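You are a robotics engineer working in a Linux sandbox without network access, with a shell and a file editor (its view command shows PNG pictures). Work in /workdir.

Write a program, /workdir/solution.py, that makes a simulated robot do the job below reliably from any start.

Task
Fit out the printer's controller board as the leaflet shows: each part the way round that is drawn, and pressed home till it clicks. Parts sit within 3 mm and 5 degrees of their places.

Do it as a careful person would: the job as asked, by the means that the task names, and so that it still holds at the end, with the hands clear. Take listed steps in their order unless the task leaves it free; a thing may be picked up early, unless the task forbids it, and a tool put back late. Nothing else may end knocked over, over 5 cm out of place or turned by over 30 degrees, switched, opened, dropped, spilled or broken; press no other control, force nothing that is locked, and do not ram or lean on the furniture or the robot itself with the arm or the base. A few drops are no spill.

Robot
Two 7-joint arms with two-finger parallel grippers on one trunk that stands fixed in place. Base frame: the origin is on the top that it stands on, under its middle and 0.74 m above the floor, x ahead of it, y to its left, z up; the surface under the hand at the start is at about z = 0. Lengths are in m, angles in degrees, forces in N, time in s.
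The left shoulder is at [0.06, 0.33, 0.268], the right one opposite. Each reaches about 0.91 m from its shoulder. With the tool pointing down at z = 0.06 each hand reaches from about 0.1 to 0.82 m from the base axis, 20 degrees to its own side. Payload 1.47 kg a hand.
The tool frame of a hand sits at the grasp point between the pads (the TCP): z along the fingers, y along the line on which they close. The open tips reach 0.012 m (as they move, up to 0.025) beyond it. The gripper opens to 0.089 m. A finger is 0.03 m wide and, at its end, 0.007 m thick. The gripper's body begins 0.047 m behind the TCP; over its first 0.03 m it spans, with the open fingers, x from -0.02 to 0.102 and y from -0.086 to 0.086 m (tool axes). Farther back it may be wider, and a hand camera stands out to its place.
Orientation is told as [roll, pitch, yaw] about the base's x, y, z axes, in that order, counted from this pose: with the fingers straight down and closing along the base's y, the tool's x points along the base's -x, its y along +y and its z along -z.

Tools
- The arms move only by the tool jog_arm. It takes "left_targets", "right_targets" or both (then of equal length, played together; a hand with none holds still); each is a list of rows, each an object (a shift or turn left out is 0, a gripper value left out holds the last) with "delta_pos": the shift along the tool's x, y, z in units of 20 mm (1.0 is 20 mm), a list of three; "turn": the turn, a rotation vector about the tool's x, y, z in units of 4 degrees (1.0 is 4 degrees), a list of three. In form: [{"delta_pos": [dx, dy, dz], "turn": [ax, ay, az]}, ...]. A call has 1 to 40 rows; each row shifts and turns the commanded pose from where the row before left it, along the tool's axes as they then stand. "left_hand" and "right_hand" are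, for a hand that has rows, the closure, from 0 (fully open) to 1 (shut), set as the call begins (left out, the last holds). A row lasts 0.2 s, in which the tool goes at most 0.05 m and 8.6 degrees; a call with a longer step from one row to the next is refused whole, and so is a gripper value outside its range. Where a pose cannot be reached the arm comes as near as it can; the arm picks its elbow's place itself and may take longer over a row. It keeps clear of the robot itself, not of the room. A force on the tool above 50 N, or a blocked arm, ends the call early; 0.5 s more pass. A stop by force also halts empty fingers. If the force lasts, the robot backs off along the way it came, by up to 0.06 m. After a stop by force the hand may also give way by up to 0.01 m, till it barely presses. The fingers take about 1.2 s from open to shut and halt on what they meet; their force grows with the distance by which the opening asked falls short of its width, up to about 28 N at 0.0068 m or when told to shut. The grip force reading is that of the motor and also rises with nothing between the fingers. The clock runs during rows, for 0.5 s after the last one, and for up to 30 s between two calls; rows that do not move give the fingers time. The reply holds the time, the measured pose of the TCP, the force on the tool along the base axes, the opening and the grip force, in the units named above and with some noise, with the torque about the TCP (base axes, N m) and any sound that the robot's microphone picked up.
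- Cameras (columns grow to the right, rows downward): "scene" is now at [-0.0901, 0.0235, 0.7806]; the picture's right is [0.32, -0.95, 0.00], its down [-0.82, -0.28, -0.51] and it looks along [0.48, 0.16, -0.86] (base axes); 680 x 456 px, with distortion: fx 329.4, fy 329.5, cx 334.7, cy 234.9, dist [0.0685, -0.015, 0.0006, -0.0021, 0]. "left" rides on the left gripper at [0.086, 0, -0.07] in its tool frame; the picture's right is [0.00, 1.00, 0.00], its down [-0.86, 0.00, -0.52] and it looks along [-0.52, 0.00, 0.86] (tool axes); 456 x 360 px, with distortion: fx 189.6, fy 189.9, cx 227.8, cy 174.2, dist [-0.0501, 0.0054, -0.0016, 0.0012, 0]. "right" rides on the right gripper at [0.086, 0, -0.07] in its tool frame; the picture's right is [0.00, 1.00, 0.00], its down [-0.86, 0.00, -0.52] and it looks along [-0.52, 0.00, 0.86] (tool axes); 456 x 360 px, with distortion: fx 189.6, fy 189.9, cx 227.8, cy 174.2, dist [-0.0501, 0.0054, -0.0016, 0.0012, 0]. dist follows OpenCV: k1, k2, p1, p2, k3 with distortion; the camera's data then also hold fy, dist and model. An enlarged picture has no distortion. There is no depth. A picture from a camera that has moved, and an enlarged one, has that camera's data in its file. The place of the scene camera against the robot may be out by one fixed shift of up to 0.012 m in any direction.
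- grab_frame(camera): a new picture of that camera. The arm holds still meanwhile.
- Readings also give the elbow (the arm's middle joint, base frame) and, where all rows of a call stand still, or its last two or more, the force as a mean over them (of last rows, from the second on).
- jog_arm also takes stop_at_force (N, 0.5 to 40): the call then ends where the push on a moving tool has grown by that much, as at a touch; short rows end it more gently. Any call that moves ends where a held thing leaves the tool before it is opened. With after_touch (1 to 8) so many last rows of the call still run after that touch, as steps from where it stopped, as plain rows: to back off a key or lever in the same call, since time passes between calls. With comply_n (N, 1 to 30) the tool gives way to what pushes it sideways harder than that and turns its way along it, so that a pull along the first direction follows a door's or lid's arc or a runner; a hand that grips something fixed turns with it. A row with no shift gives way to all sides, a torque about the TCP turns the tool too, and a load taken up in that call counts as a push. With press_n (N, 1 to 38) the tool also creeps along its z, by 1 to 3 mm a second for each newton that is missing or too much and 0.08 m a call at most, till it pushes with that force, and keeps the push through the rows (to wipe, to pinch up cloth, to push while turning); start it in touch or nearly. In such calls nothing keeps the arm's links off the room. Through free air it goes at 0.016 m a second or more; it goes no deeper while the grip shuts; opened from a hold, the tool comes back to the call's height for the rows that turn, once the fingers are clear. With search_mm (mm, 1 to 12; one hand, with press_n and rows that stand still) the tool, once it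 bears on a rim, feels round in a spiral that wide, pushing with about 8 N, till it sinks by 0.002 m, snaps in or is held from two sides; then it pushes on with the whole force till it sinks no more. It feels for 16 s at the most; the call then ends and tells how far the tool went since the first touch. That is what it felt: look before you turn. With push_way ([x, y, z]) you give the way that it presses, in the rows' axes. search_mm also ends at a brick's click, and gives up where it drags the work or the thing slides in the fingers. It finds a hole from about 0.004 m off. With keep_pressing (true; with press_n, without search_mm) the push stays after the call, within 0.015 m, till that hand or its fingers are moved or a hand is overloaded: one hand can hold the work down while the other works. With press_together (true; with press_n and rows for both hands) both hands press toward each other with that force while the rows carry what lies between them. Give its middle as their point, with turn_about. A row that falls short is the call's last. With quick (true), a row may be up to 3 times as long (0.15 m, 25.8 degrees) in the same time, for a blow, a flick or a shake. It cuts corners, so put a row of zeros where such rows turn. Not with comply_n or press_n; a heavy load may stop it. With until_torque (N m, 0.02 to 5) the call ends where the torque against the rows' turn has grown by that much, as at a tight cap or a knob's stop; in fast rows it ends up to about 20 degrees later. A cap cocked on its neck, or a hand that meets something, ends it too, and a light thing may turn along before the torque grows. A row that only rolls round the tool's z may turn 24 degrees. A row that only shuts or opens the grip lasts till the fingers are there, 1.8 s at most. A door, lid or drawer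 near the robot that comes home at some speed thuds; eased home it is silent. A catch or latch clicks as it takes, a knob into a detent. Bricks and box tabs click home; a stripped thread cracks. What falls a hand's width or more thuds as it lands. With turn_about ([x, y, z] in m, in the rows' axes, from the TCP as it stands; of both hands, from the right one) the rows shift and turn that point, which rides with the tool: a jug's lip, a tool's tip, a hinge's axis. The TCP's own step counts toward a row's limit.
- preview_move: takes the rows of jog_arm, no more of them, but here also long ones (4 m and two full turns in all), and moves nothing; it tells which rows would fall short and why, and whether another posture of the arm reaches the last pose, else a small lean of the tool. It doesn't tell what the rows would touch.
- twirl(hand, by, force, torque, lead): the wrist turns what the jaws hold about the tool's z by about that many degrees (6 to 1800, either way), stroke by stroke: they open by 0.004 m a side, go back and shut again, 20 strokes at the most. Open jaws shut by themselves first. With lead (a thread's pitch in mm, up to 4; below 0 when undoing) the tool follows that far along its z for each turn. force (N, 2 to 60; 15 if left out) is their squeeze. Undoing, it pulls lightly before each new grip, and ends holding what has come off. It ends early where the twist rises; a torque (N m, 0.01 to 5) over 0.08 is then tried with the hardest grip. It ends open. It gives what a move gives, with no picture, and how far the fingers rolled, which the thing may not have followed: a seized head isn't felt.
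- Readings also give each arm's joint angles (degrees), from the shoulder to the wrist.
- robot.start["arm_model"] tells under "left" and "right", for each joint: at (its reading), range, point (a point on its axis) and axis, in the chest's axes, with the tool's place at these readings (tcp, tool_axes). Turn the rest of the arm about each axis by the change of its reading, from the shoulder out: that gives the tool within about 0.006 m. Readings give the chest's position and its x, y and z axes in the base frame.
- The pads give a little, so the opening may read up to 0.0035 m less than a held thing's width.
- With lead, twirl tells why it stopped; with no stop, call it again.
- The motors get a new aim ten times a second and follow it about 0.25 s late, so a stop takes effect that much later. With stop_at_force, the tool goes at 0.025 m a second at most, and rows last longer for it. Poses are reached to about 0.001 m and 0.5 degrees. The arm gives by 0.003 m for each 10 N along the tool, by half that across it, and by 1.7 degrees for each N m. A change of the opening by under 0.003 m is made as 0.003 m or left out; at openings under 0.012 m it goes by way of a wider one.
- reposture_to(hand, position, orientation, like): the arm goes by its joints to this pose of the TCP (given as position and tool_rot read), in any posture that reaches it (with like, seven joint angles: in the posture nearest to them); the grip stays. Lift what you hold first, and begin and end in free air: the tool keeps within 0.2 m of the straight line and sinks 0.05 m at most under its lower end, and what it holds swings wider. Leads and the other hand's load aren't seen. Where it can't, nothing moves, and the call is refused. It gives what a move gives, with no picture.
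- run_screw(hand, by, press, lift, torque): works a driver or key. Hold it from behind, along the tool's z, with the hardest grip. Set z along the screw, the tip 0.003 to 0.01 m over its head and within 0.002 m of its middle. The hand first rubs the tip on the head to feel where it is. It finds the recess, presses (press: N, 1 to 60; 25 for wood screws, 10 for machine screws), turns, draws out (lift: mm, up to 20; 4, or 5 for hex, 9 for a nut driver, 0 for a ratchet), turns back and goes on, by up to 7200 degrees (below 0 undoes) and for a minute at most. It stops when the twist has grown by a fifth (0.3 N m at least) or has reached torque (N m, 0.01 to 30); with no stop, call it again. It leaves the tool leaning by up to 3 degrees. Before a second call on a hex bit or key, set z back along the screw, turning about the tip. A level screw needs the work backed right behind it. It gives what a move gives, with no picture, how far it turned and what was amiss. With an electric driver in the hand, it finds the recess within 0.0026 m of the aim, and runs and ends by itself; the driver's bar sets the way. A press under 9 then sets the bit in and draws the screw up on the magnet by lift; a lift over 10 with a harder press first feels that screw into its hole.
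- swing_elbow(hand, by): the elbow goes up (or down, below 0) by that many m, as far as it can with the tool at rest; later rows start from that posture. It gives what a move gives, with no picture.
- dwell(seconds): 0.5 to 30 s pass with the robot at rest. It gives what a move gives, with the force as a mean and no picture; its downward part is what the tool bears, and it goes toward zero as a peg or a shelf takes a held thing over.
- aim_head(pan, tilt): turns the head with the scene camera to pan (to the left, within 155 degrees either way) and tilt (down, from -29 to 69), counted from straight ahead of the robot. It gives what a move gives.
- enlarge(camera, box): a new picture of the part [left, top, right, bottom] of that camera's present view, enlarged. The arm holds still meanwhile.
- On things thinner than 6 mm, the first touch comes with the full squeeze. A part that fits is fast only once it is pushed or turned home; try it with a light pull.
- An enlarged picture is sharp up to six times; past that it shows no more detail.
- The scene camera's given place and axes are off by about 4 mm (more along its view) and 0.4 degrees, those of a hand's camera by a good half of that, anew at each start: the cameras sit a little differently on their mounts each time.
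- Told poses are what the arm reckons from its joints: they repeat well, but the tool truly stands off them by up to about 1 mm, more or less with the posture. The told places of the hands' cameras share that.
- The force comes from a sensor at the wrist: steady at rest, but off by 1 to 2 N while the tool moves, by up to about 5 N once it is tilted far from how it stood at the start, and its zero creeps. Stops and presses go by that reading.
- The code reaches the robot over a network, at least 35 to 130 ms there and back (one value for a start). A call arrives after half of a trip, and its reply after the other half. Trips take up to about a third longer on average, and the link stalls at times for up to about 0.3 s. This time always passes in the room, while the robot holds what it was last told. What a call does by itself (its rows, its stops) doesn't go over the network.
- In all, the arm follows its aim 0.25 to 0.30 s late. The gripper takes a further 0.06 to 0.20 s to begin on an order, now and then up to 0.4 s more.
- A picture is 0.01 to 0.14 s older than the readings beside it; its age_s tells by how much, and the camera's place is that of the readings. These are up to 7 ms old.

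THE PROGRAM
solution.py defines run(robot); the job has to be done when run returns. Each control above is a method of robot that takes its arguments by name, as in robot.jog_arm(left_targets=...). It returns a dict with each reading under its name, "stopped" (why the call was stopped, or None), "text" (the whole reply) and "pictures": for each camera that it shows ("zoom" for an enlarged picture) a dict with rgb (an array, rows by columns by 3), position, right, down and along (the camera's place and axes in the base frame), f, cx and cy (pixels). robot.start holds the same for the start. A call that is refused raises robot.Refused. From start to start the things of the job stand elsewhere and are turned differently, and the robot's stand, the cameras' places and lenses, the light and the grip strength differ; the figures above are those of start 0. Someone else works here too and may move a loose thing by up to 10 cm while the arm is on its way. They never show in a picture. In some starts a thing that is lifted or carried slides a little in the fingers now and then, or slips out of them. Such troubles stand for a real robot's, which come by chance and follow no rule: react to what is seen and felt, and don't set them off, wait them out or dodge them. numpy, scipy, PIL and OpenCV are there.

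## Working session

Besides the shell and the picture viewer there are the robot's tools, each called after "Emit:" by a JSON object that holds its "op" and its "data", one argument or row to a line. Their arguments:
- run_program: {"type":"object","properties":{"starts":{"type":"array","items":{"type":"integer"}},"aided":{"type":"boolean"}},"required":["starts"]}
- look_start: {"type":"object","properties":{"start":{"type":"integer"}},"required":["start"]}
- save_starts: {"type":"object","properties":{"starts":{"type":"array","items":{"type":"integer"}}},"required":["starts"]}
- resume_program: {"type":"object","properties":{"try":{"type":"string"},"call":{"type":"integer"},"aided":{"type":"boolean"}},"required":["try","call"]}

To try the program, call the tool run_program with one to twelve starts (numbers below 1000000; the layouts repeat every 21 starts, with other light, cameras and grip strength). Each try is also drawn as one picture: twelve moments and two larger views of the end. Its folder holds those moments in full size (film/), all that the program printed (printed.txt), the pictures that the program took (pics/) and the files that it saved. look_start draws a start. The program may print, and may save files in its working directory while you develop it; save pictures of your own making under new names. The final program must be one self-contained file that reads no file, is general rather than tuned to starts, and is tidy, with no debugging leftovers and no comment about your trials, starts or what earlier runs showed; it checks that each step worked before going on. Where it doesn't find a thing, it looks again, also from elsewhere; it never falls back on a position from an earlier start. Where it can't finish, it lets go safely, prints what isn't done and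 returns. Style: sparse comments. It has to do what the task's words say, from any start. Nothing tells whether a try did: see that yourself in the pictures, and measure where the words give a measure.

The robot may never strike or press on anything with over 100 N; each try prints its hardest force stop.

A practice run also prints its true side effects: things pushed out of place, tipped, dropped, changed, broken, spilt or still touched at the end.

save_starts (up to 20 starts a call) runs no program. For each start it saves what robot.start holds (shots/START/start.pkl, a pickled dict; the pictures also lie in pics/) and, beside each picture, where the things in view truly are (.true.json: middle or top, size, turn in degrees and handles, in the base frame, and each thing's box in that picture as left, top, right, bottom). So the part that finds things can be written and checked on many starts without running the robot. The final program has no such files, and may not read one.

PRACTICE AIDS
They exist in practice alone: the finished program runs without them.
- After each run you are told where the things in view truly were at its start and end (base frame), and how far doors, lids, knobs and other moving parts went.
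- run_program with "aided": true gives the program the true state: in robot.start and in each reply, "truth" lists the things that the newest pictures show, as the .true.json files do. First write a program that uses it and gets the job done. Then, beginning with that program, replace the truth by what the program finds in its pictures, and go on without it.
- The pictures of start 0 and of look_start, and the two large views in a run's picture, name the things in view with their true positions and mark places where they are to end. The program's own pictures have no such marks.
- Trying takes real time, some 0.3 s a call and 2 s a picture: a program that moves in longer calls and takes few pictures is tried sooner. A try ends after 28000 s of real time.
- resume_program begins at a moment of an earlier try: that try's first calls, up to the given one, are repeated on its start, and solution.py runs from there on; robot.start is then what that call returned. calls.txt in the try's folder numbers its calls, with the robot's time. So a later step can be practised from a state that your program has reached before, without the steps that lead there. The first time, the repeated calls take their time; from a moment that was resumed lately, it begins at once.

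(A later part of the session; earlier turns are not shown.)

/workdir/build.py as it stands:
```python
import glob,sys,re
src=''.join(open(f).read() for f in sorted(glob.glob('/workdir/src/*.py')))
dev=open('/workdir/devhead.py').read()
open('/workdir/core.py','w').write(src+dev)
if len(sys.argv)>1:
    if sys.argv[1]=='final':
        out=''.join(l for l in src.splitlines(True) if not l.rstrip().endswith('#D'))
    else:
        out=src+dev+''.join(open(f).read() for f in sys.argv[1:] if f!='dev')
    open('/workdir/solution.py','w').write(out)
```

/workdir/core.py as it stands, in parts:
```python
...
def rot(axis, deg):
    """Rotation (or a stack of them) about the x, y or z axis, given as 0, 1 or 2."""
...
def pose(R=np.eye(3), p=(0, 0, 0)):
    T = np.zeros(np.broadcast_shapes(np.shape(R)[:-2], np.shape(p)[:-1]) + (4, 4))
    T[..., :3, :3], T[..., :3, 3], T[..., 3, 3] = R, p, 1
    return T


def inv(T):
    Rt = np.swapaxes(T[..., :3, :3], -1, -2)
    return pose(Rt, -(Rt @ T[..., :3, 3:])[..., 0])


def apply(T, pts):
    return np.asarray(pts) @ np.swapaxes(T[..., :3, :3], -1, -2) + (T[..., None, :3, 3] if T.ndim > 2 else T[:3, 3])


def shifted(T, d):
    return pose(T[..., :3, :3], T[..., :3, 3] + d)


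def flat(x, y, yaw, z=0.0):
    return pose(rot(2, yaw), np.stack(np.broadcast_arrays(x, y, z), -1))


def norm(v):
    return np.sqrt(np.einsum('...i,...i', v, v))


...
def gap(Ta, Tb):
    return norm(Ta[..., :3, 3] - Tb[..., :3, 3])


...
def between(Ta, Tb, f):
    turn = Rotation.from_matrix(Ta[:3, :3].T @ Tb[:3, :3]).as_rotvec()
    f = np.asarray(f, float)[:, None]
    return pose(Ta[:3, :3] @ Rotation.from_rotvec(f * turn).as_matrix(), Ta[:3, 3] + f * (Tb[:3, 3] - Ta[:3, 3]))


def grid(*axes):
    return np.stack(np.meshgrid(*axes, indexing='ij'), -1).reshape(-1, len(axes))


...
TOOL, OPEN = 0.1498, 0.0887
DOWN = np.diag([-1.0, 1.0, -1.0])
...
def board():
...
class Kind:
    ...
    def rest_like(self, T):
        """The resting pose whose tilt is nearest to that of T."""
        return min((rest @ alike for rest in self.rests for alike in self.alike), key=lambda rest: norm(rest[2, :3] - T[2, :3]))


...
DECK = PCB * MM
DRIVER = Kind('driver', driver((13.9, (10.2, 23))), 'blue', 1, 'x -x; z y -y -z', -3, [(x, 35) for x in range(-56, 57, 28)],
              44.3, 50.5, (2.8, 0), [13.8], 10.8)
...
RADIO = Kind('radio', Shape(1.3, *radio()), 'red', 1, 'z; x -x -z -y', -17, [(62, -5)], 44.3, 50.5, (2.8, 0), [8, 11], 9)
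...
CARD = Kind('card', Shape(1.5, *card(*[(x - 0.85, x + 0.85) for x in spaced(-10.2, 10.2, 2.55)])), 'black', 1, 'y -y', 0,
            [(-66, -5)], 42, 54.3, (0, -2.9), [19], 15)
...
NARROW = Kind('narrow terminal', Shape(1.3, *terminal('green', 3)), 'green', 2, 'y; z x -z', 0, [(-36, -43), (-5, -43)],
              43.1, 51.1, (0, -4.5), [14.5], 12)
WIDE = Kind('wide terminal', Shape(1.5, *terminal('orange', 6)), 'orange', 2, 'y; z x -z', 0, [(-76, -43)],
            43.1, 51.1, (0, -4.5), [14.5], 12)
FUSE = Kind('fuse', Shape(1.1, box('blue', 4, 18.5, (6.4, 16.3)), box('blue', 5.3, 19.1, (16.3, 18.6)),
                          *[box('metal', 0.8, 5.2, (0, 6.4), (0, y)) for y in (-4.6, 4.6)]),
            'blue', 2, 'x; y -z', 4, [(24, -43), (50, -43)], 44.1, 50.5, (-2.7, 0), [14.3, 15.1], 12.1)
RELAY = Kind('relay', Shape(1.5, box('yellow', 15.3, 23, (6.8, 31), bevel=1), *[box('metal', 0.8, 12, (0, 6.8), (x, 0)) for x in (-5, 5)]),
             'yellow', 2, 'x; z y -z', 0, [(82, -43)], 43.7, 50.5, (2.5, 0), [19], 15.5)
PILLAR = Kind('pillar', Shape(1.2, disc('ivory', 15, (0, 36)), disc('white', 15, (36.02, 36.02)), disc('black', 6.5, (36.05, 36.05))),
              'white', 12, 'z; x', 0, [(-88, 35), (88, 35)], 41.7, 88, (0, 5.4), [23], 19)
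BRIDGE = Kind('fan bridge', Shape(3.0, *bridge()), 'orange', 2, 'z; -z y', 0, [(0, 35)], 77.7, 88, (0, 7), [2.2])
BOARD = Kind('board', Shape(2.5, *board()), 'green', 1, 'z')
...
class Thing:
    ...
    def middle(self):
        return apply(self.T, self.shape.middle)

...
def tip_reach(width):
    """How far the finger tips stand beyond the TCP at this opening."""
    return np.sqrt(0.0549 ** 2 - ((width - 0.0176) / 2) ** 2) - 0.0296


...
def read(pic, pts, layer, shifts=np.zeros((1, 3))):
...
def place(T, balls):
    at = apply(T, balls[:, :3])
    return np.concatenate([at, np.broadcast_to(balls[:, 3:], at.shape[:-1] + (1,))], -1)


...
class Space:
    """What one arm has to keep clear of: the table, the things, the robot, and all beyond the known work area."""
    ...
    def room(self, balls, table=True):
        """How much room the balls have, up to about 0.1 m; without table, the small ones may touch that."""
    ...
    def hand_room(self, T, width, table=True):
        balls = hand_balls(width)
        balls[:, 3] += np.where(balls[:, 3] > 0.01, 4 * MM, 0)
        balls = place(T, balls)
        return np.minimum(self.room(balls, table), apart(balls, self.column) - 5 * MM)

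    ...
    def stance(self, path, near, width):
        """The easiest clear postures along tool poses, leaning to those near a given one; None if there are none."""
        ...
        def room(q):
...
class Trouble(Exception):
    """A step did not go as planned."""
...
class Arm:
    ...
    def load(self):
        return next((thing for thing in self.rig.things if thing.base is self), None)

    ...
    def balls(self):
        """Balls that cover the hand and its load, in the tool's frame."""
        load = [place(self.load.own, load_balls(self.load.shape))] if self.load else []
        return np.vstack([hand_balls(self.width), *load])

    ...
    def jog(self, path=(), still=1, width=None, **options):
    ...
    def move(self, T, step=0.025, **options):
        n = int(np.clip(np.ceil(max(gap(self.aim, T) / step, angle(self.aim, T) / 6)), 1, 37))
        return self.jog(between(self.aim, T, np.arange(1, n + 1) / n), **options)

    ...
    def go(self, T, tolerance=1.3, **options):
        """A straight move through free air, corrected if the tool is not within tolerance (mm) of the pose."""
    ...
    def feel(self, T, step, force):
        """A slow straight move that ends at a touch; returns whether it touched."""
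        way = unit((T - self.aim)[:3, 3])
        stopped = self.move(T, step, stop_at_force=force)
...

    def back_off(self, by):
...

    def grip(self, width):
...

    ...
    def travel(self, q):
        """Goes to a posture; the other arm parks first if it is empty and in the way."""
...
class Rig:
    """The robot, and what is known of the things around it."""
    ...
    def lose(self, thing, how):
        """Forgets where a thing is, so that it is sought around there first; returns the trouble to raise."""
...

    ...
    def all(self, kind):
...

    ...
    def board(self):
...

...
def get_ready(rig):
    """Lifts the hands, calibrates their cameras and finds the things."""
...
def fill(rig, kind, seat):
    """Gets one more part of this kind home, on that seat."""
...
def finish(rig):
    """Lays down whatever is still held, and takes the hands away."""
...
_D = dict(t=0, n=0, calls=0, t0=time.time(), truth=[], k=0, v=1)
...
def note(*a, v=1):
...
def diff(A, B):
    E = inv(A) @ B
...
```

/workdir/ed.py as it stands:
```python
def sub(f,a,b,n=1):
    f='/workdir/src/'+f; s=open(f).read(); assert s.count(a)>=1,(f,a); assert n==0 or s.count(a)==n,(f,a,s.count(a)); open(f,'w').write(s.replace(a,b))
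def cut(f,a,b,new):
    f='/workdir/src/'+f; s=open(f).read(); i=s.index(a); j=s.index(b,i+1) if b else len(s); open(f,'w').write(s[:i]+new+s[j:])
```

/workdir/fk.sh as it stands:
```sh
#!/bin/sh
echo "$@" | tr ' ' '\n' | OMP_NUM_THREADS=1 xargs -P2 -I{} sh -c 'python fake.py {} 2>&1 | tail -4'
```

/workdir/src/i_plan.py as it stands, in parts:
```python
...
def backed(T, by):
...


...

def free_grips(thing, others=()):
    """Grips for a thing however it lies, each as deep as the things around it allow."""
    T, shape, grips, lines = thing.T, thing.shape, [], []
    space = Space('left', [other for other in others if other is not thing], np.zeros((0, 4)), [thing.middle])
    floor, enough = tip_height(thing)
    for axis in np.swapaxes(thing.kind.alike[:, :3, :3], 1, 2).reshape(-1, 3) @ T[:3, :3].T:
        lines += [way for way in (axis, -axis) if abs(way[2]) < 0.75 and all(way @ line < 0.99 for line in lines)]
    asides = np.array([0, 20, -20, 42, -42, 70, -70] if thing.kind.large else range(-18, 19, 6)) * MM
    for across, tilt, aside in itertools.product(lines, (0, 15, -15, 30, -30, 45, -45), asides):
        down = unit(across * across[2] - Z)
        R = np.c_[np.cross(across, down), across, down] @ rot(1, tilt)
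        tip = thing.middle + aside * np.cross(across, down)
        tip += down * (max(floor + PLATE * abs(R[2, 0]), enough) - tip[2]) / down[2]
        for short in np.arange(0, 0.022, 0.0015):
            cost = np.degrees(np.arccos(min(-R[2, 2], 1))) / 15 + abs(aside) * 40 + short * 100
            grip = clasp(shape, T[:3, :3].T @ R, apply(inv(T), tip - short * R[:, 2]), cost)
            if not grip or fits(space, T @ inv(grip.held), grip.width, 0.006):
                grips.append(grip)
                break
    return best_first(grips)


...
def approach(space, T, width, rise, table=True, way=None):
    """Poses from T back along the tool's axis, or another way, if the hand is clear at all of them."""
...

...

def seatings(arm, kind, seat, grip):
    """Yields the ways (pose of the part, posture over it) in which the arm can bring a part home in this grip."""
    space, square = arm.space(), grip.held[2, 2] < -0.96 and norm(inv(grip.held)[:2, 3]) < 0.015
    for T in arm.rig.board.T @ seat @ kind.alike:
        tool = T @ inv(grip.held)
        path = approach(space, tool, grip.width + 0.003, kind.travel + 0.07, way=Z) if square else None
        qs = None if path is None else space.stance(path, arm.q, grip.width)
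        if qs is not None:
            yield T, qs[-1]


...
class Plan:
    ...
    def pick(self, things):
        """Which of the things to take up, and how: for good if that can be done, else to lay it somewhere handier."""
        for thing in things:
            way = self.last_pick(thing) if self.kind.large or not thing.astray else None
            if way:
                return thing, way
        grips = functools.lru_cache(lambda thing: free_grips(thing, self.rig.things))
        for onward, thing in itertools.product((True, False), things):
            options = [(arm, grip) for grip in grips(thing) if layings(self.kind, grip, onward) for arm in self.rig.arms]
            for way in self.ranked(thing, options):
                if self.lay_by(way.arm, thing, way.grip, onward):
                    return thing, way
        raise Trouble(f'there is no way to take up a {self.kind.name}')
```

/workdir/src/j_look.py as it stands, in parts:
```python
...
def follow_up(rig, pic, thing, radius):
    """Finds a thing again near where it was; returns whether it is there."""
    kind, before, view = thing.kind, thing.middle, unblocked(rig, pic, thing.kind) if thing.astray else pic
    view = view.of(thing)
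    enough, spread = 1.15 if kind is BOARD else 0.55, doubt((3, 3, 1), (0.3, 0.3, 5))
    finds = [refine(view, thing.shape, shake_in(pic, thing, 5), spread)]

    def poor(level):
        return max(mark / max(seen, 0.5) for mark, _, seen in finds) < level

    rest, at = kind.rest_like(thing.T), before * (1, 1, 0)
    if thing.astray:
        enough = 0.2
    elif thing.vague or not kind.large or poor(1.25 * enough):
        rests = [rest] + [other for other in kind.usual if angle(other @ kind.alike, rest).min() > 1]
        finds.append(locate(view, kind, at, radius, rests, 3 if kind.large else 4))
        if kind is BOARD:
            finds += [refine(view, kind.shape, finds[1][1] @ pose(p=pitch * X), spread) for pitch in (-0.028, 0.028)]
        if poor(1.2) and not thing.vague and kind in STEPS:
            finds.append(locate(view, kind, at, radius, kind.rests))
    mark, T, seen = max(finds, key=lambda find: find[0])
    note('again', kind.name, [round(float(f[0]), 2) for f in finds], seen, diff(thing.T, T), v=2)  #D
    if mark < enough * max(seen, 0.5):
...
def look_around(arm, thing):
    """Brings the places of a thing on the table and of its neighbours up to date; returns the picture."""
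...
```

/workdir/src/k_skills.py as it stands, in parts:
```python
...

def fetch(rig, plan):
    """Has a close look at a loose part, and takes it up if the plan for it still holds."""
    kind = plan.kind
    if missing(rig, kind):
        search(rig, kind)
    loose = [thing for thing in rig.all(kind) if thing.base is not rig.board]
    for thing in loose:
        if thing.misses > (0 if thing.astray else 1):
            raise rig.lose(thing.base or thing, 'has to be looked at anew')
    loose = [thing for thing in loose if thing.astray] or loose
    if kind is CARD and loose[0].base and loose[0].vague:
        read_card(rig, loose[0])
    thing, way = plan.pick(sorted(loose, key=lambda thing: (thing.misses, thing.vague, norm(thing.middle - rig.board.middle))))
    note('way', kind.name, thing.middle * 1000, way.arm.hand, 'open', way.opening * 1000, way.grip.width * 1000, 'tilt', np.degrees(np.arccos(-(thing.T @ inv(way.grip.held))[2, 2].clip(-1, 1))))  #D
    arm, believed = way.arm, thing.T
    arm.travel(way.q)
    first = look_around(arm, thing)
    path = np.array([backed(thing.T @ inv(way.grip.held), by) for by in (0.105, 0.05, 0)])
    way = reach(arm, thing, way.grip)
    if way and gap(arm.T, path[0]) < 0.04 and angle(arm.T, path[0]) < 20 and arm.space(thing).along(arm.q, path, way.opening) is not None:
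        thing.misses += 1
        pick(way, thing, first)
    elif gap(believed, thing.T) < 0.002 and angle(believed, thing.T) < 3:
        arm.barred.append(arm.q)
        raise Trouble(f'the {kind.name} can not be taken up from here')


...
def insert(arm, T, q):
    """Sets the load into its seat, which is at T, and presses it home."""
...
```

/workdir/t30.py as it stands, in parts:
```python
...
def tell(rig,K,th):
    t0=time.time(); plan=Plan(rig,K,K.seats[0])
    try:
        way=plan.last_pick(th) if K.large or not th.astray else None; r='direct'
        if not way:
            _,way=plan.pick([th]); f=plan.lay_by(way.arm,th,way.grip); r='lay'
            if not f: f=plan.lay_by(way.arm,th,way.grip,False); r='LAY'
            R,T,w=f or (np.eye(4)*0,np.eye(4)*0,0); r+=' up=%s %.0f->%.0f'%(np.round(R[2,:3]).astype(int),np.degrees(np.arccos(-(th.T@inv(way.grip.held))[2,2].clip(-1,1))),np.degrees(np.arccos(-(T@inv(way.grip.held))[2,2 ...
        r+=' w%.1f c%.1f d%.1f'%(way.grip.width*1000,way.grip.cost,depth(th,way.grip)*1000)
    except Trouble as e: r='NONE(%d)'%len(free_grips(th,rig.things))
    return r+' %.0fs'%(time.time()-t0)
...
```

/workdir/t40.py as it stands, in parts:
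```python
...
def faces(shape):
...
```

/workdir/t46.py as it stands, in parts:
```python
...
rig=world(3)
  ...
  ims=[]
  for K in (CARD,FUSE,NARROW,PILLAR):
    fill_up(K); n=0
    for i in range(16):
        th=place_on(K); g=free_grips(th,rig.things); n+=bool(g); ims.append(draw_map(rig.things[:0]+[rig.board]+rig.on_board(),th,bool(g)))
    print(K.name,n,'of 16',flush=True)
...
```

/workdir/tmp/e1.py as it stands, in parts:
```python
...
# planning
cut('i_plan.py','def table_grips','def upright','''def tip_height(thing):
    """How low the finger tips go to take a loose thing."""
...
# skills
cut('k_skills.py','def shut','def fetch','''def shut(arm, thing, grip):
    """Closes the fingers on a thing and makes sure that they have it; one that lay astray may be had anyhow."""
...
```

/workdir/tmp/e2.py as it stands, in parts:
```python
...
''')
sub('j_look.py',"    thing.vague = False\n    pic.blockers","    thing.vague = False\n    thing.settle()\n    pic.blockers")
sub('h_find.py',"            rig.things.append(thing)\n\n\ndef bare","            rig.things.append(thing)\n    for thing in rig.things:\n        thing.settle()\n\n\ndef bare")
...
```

View /workdir/tmp/a.jpg

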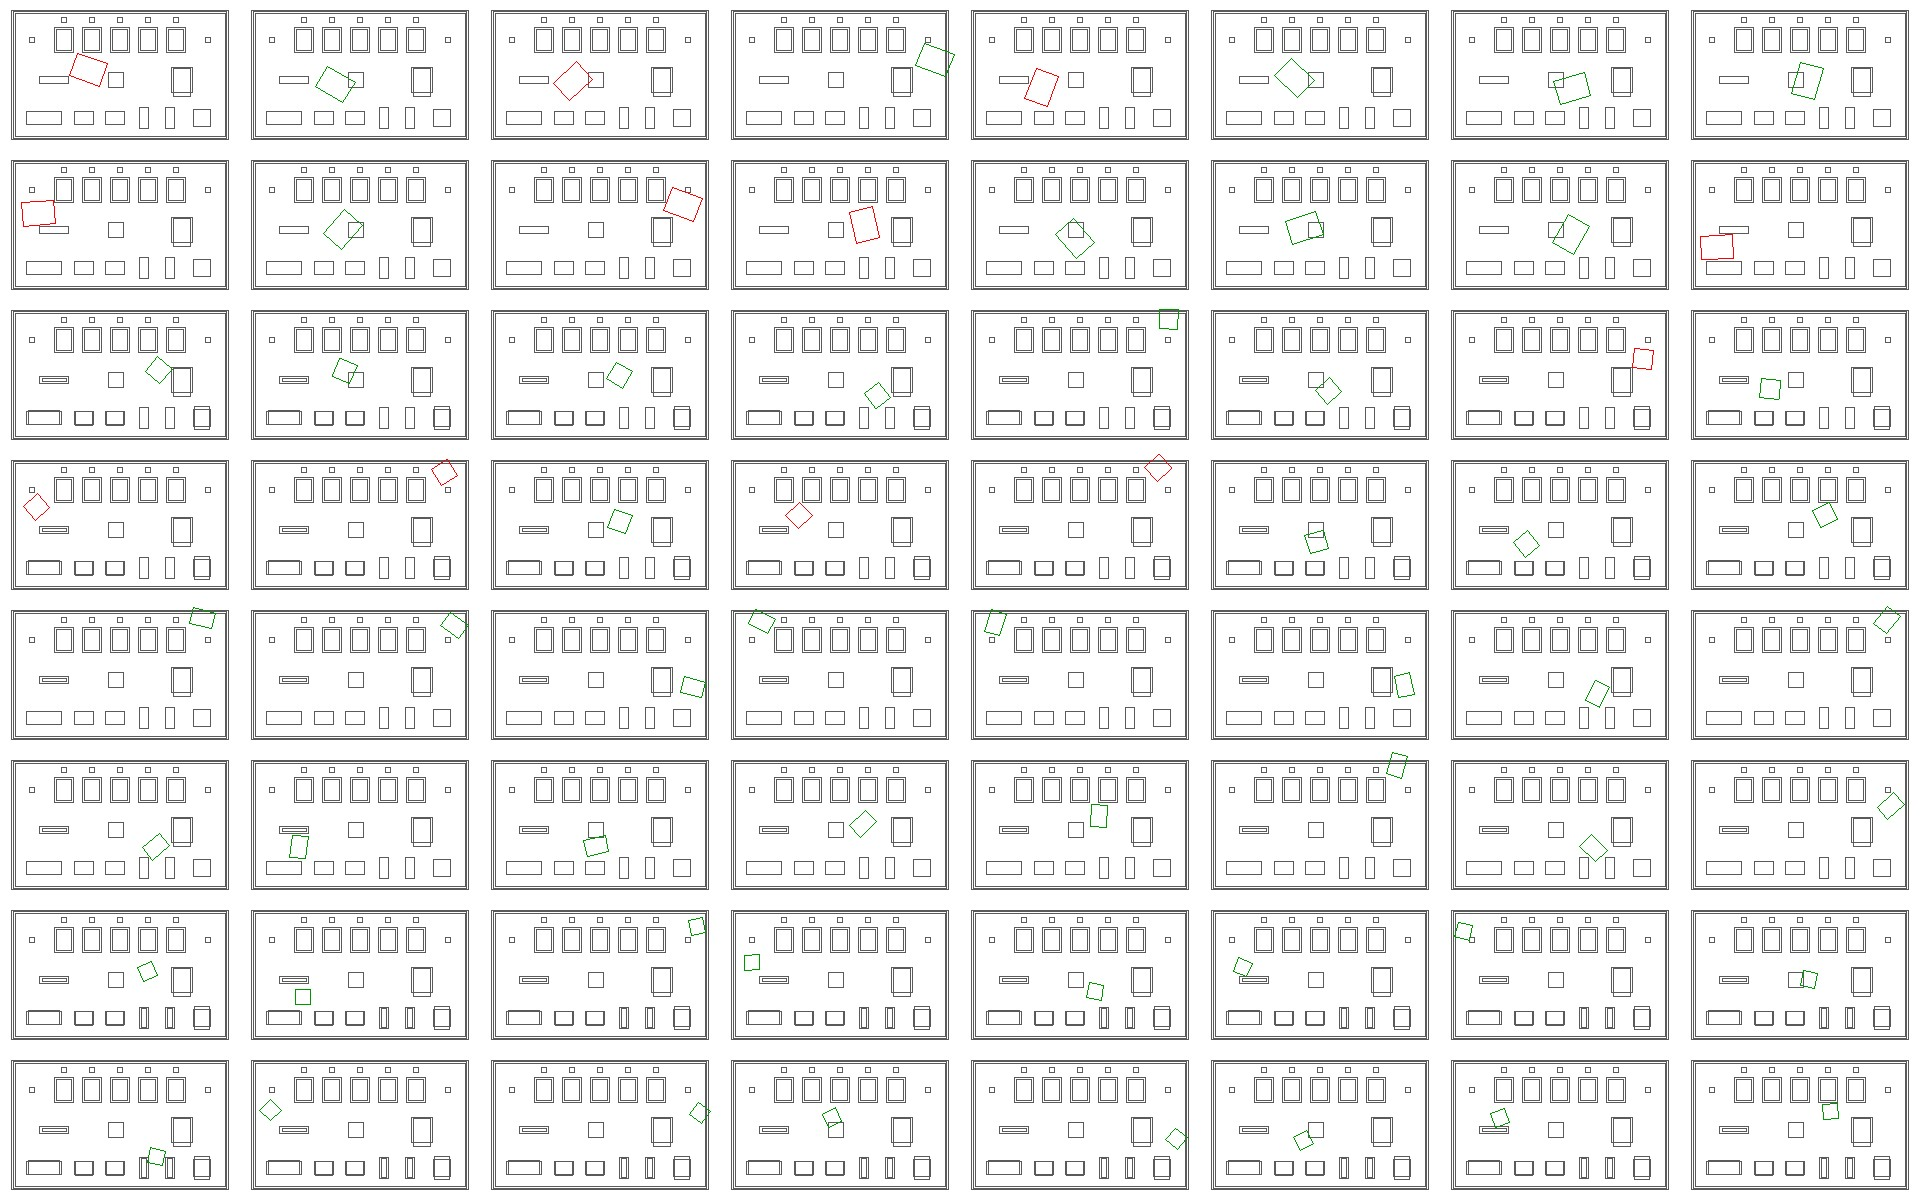

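```bash
cd /workdir && cat > tmp/e5.py <<'E'
import sys; sys.path.insert(0,'/workdir')
from ed import *
sub('i_plan.py','''def free_grips(thing, others=()):''','''def around(thing, things):
    return Space('left', [other for other in things if other is not thing], np.zeros((0, 4)), [thing.middle])


def free_grips(thing, others=()):''')
sub('i_plan.py','''    T, shape, grips, lines = thing.T, thing.shape, [], []
    space = Space('left', [other for other in others if other is not thing], np.zeros((0, 4)), [thing.middle])
''','''    T, shape, space, grips, lines = thing.T, thing.shape, around(thing, others), [], []
''')
sub('i_plan.py','''def seatings(''','''def dragging(rig, thing):
    """How shut finger tips can slide a hemmed-in thing to where it can be gripped: (arm, tool poses, posture); or None."""
    space, grips = around(thing, rig.things), free_grips(thing)[:4]
    pts = apply(thing.T, thing.shape.rough.faces[:, :3])
    top, body = pose(p=np.r_[thing.middle[:2], pts[:, 2].max()]), np.c_[0.9 * pts + 0.1 * thing.middle, np.zeros(len(pts))]
    tips = [top @ pose(rot(2, yaw) @ DOWN) @ pose(p=(aside, 0, -tip_reach(0))) for aside in (0, 0.01, -0.01) for yaw in range(0, 360, 20)]
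    steps = grid(*[np.arange(-0.07, 0.071, 0.007)] * 2, np.arange(-45, 46, 15))
    for step in sorted(steps[norm(steps[:, :2]) > 0.009], key=lambda step: norm(step * (1, 1, 0.0004))):
        moves = top @ flat(*np.linspace(0, step, 9).T) @ inv(top)
        off_board = (np.abs(apply(inv(rig.board.T) @ moves[-1], thing.middle)[:2]) > (0.098, 0.055)).any()
        if off_board and thing.middle[2] > DECK or space.room(place(moves[1:], body), False).min() <= 0:
            continue
        if all(space.hand_room(shifted(moves[-1] @ thing.T @ inv(grip.held), 0.003 * Z), grip.width + 0.01, False) < 0.003 for grip in grips):
            continue
        for tip, arm in itertools.product((tip for tip in tips if space.hand_room(moves @ tip, 0, False).min() > 0.0005), rig.arms):
            down = approach(arm.space(thing), tip, 0, 0.105, False)
            qs = None if down is None else arm.space(thing).stance([*down[::-1], *moves[::4] @ tip], arm.q, 0)
            if qs is not None:
                return arm, moves @ tip, qs[0]
    return None


def seatings(''')
sub('i_plan.py',"        raise Trouble(f'there is no way to take up a {self.kind.name}')","        return things[0], None")
sub('i_plan.py',"else to lay it somewhere handier.","else to lay it somewhere handier.")
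sub('k_skills.py','''def fetch(rig''','''def drag(rig, thing):
    """Slides a thing into the open with the shut finger tips."""
    found = (thing.astray or rig.troubles > 3) and not thing.kind.large and not thing.base and dragging(rig, thing)
    if not found:
        raise Trouble(f'there is no way to take up a {thing.kind.name}')
    (arm, path, q), believed = found, thing.T
    note('drag', thing.kind.name, thing.middle * 1000, diff(path[0], path[-1]))  #D
    arm.travel(q)
    arm.grip(OPEN)
    look_around(arm, thing)
    if gap(believed, thing.T) > 0.004:
        return
    arm.go(backed(path[0], 0.012), width=0)
    if not arm.feel(backed(path[0], -0.004), 0.001, 3) or gap(arm.T, path[0]) > 0.004:
        raise rig.lose(thing, 'is not under the finger tips')
    note('on', diff(path[0], arm.T), arm.force)  #D
    arm.jog(between(path[0], path[-1], np.linspace(0, 1, 21)[1:]) @ inv(path[0]) @ arm.aim, press_n=5)
    note('dragged', diff(path[-1], arm.T), arm.force)  #D
    thing.T = path[-1] @ inv(path[0]) @ thing.T
    arm.back_off(0.1)


def fetch(rig''')
sub('k_skills.py',"    note('way', kind.name","    if not way:\n        return drag(rig, thing)\n    note('way', kind.name")
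cut('j_look.py',"    rest, at = kind.rest_like","        rests = [rest] +","""    if thing.lies_flat and (thing.vague or not kind.large or poor(1.25 * enough)):
        rest, at = kind.rest_like(thing.T), np.r_[before[:2], thing.level]
""")
sub('j_look.py',"enough, spread = 1.15 if kind is BOARD else 0.55,","enough, spread = 1.15 if kind is BOARD else 0.2 if thing.astray else 0.55,")
E
python tmp/e5.py; python build.py; sed -n '/^def follow_up/,/^def look_around/p' src/j_look.py; sed -i 's/_,way=plan.pick(\[th\]);/_,way=plan.pick([th])\n            if not way: d=dragging(rig,th); return ("DRAG %s"%np.round(diff(d[1][0],d[1][-1])) if d else "NONE")+" %.0fs"%(time.time()-t0)\n           /' t30.py; python - <<'E'
s=open('/workdir/t46.py').read()
s=s.replace("for K in (CARD,FUSE,NARROW,PILLAR):","for K in (CARD,FUSE):").replace("n+=bool(g);","n+=bool(g); print(i,tell(rig,K,th) if rig.things.append(th) is None else 0,flush=True); rig.things.remove(th);")
open('/workdir/t46.py','w').write(s)
E
OMP_NUM_THREADS=1 timeout 550 python t46.py
```

```text
def follow_up(rig, pic, thing, radius):
    """Finds a thing again near where it was; returns whether it is there."""
    kind, before, view = thing.kind, thing.middle, unblocked(rig, pic, thing.kind) if thing.astray else pic
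    view = view.of(thing)
    enough, spread = 1.15 if kind is BOARD else 0.2 if thing.astray else 0.55, doubt((3, 3, 1), (0.3, 0.3, 5))
    finds = [refine(view, thing.shape, shake_in(pic, thing, 5), spread)]

    def poor(level):
        return max(mark / max(seen, 0.5) for mark, _, seen in finds) < level

    if thing.lies_flat and (thing.vague or not kind.large or poor(1.25 * enough)):
        rest, at = kind.rest_like(thing.T), np.r_[before[:2], thing.level]
        rests = [rest] + [other for other in kind.usual if angle(other @ kind.alike, rest).min() > 1]
        finds.append(locate(view, kind, at, radius, rests, 3 if kind.large else 4))
        if kind is BOARD:
            finds += [refine(view, kind.shape, finds[1][1] @ pose(p=pitch * X), spread) for pitch in (-0.028, 0.028)]
        if poor(1.2) and not thing.vague and kind in STEPS:
            finds.append(locate(view, kind, at, radius, kind.rests))
    mark, T, seen = max(finds, key=lambda find: find[0])
    note('again', kind.name, [round(float(f[0]), 2) for f in finds], seen, diff(thing.T, T), v=2)  #D
    if mark < enough * max(seen, 0.5):
        keep('gone ' + kind.name, pic, T0=thing.T)  #D
        return False
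    thing.T = min(T @ kind.alike, key=lambda T: angle(T, thing.T))
    if thing.vague and norm(thing.middle - before) < 0.03:
        skew = rig.skew
        rig.skews.append(skew + (thing.middle - before) * (1, 1, 0))
        for other in rig.things:
            if other.vague and not other.base and other is not thing:
                other.T = shifted(other.T, rig.skew - skew)
    thing.vague = False
    thing.settle()
    pic.blockers.update({other: (other.shape, other.T) for other in rig.things if other in pic.blockers})
    return True


def look_around(arm, thing):
[ 0.31 -0.19  0.  ]
0 DRAG [21. -7.  0.  0.  0.  0.] 1s
1 lay up=[0 1 0] 0->0 w24.0 c1.8 d1.8 0s
2 DRAG [  7.  -7.   0.   0.   0. -15.] 0s
3 lay up=[ 0 -1  0] 0->0 w24.0 c1.9 d1.8 0s
4 DRAG [  5.  19.   0.   0.   0. -15.] 0s
5 lay up=[0 1 0] 0->0 w24.0 c1.7 d1.8 0s
6 lay up=[0 1 0] 0->0 w32.0 c1.4 d1.8 0s
7 lay up=[0 1 0] 0->0 w24.0 c1.4 d1.8 0s
8 NONE 5s
9 lay up=[0 1 0] 0->0 w24.0 c1.8 d1.8 0s
10 NONE 4s
11 DRAG [-7.  7.  0.  0.  0. 15.] 0s
12 lay up=[ 0 -1  0] 0->0 w24.0 c1.7 d1.8 0s
13 lay up=[0 1 0] 0->0 w32.0 c1.8 d1.8 0s
14 lay up=[ 0 -1  0] 0->0 w24.0 c1.7 d1.8 0s
15 NONE 4s
card 9 of 16
0 lay up=[1 0 0] 16->16 w12.2 c3.9 d6.0 1s
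1 lay up=[1 0 0] 0->0 w19.1 c2.6 d5.1 1s
2 lay up=[1 0 0] 0->0 w19.1 c1.5 d5.1 1s
3 lay up=[1 0 0] 16->16 w18.6 c4.1 d7.5 1s
4 lay up=[1 0 0] 16->16 w12.2 c2.6 d2.8 1s
5 lay up=[1 0 0] 0->0 w19.1 c1.3 d5.1 1s
6 NONE 6s
7 lay up=[1 0 0] 15->15 w19.1 c3.0 d3.3 2s
8 NONE 6s
9 DRAG [  2.   7.   0.   0.   0. -15.] 0s
10 lay up=[1 0 0] 16->16 w12.2 c3.1 d2.9 2s
11 DRAG [22.  1.  0.  0.  0.  0.] 1s
12 NONE 4s
13 lay up=[1 0 0] 16->16 w12.2 c2.6 d2.8 2s
14 lay up=[1 0 0] 0->0 w14.4 c2.3 d5.1 2s
15 lay up=[1 0 0] 16->16 w12.2 c4.2 d6.0 2s
fuse 11 of 16
```

```bash
cd /workdir && python - <<'E'
import sys; sys.path.insert(0,'/workdir')
from ed import *
sub('i_plan.py',"free_grips(thing)[:4]","free_grips(thing)[:12]")
sub('i_plan.py',"for aside in (0, 0.01, -0.01) for yaw in range(0, 360, 20)]","\n            for aside in (0, 0.007, -0.007, 0.014, -0.014) for yaw in range(0, 360, 15)]")
sub('i_plan.py',"-tip_reach(0))) \n","-tip_reach(0)))\n")
sub('i_plan.py',"    steps = grid(*[np.arange(-0.07, 0.071, 0.007)] * 2, np.arange(-45, 46, 15))","    tips = [tip for tip in tips if space.hand_room(tip, 0, False) > 0.0005]\n    steps = grid(*[np.arange(-0.096, 0.097, 0.006)] * 2, np.arange(-45, 46, 15))")
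E
python build.py;  OMP_NUM_THREADS=1 timeout 550 python t46.py | grep -v " lay"
```

```text
[ 0.31 -0.19  0.  ]
0 DRAG [ 18.  -6.   0.   0.   0. -15.] 1s
2 DRAG [ 12.  -6.   0.   0.   0. -15.] 0s
4 DRAG [ 4. 16.  0.  0.  0.  0.] 0s
8 NONE 9s
10 NONE 10s
11 DRAG [-0. 12.  0.  0.  0.  0.] 0s
15 DRAG [ 69. -23.   0.   0.   0.   0.] 4s
card 9 of 16
6 DRAG [12. -2.  0.  0.  0. 15.] 0s
8 NONE 8s
9 DRAG [ 3. 13.  0.  0.  0.  0.] 0s
11 DRAG [ 12. -10.   0.   0.   0.  15.] 0s
12 DRAG [-8. 15.  0.  0.  0. 30.] 0s
fuse 11 of 16
```

```bash
cd /workdir && cat > x12.py <<'E'


_advance, _dropped = advance, set()
def advance(rig, plan):
    arm = next((a for a in rig.arms if a.load), None)
    if not arm or plan.kind in _dropped or arm.load.astray:
        return _advance(rig, plan)
    _dropped.add(plan.kind)
    rng, thing = rig.rng, arm.load
    for _ in range(200):
        p = apply(rig.board.T, (rng.uniform(-0.09, 0.09), rng.uniform(-0.05, 0.05), rng.uniform(0.125, 0.2)))
        lean = rng.normal(0, 20, 3) * (1, 1, 0)
        R = Rotation.from_rotvec(lean, degrees=True).as_matrix() @ rot(2, rng.uniform(0, 360)) @ DOWN
        if plan.kind.large:
            p = p + (*rng.uniform(-0.1, 0.1, 2), 0.03)
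            R = R @ rot(0, rng.choice((-1, 1)) * rng.uniform(60, 120))
        way = rot(2, rng.uniform(0, 360))[:, 0] * rng.uniform(0, 0.03)
        path = [pose(R, p - way), pose(R, p + way)]
        space = arm.space()
        qs = space.stance(path, arm.q, 0.03) if space.room(place(np.array(path), arm.balls())).min() > 0.025 else None
        if qs is not None: break
    else:
        return
    arm.travel(qs[0])
    trouble = rig.lose(thing, 'was dropped for the test')
    arm.move(path[1], step=0.015, width=min(arm.width + 0.04, OPEN))
    arm.jog(still=8)
    raise trouble


def run(robot):
    import traceback
    rig = Rig(robot)
    rng = rig.rng = np.random.default_rng(int(abs(robot.start['left_position'][0]) * 1e5) + 1)
    kinds = [CARD if rng.random() < 0.6 else RADIO, rng.choice([DRIVER, NARROW, WIDE, RELAY, PILLAR]), FUSE, BRIDGE]
    try:
        get_ready(rig)
        for kind in (kind for kind in STEPS if kind in kinds):
            try: fill(rig, kind, kind.seats[0])
            except Trouble as e:
                note('GIVEUP', e); finish(rig)
        finish(rig)
    except Exception:
        note('CRASH', traceback.format_exc())
    note('END real', int(time.time() - _D['t0']))
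E
python build.py; timeout 570 ./fk.sh 3 9
```

```text
3 driv 44/2 driv 45/2 driv 52/1 driv 54/1 driv 69/3 radi 26/1 card 37/1 narr 50/2 narr 51/2 wide 73/4 rela 53/2 fuse 50/3 fuse 54/2 pill 37/2 pill 30/2 fan  33/1 T 759 lay 2 trouble 0 follow 0 zmax 0.25 bent 1
9 driv 49/2 driv 52/1 driv 52/1 driv 52/1 driv 60/1 radi 35/1 card 37/1 narr 51/2 narr 83/20 wide 49/2 rela 45/2 fuse 53/3 fuse 58/3 pill 30/3 pill 50/6 fan  41/4 T 802 lay 1 trouble 3 follow 0 zmax 0.24 bent 2
```

```bash
cd /workdir && python build.py x12.py && cp -r src tmp/src_ctx11a
```

```text
(no output)
```

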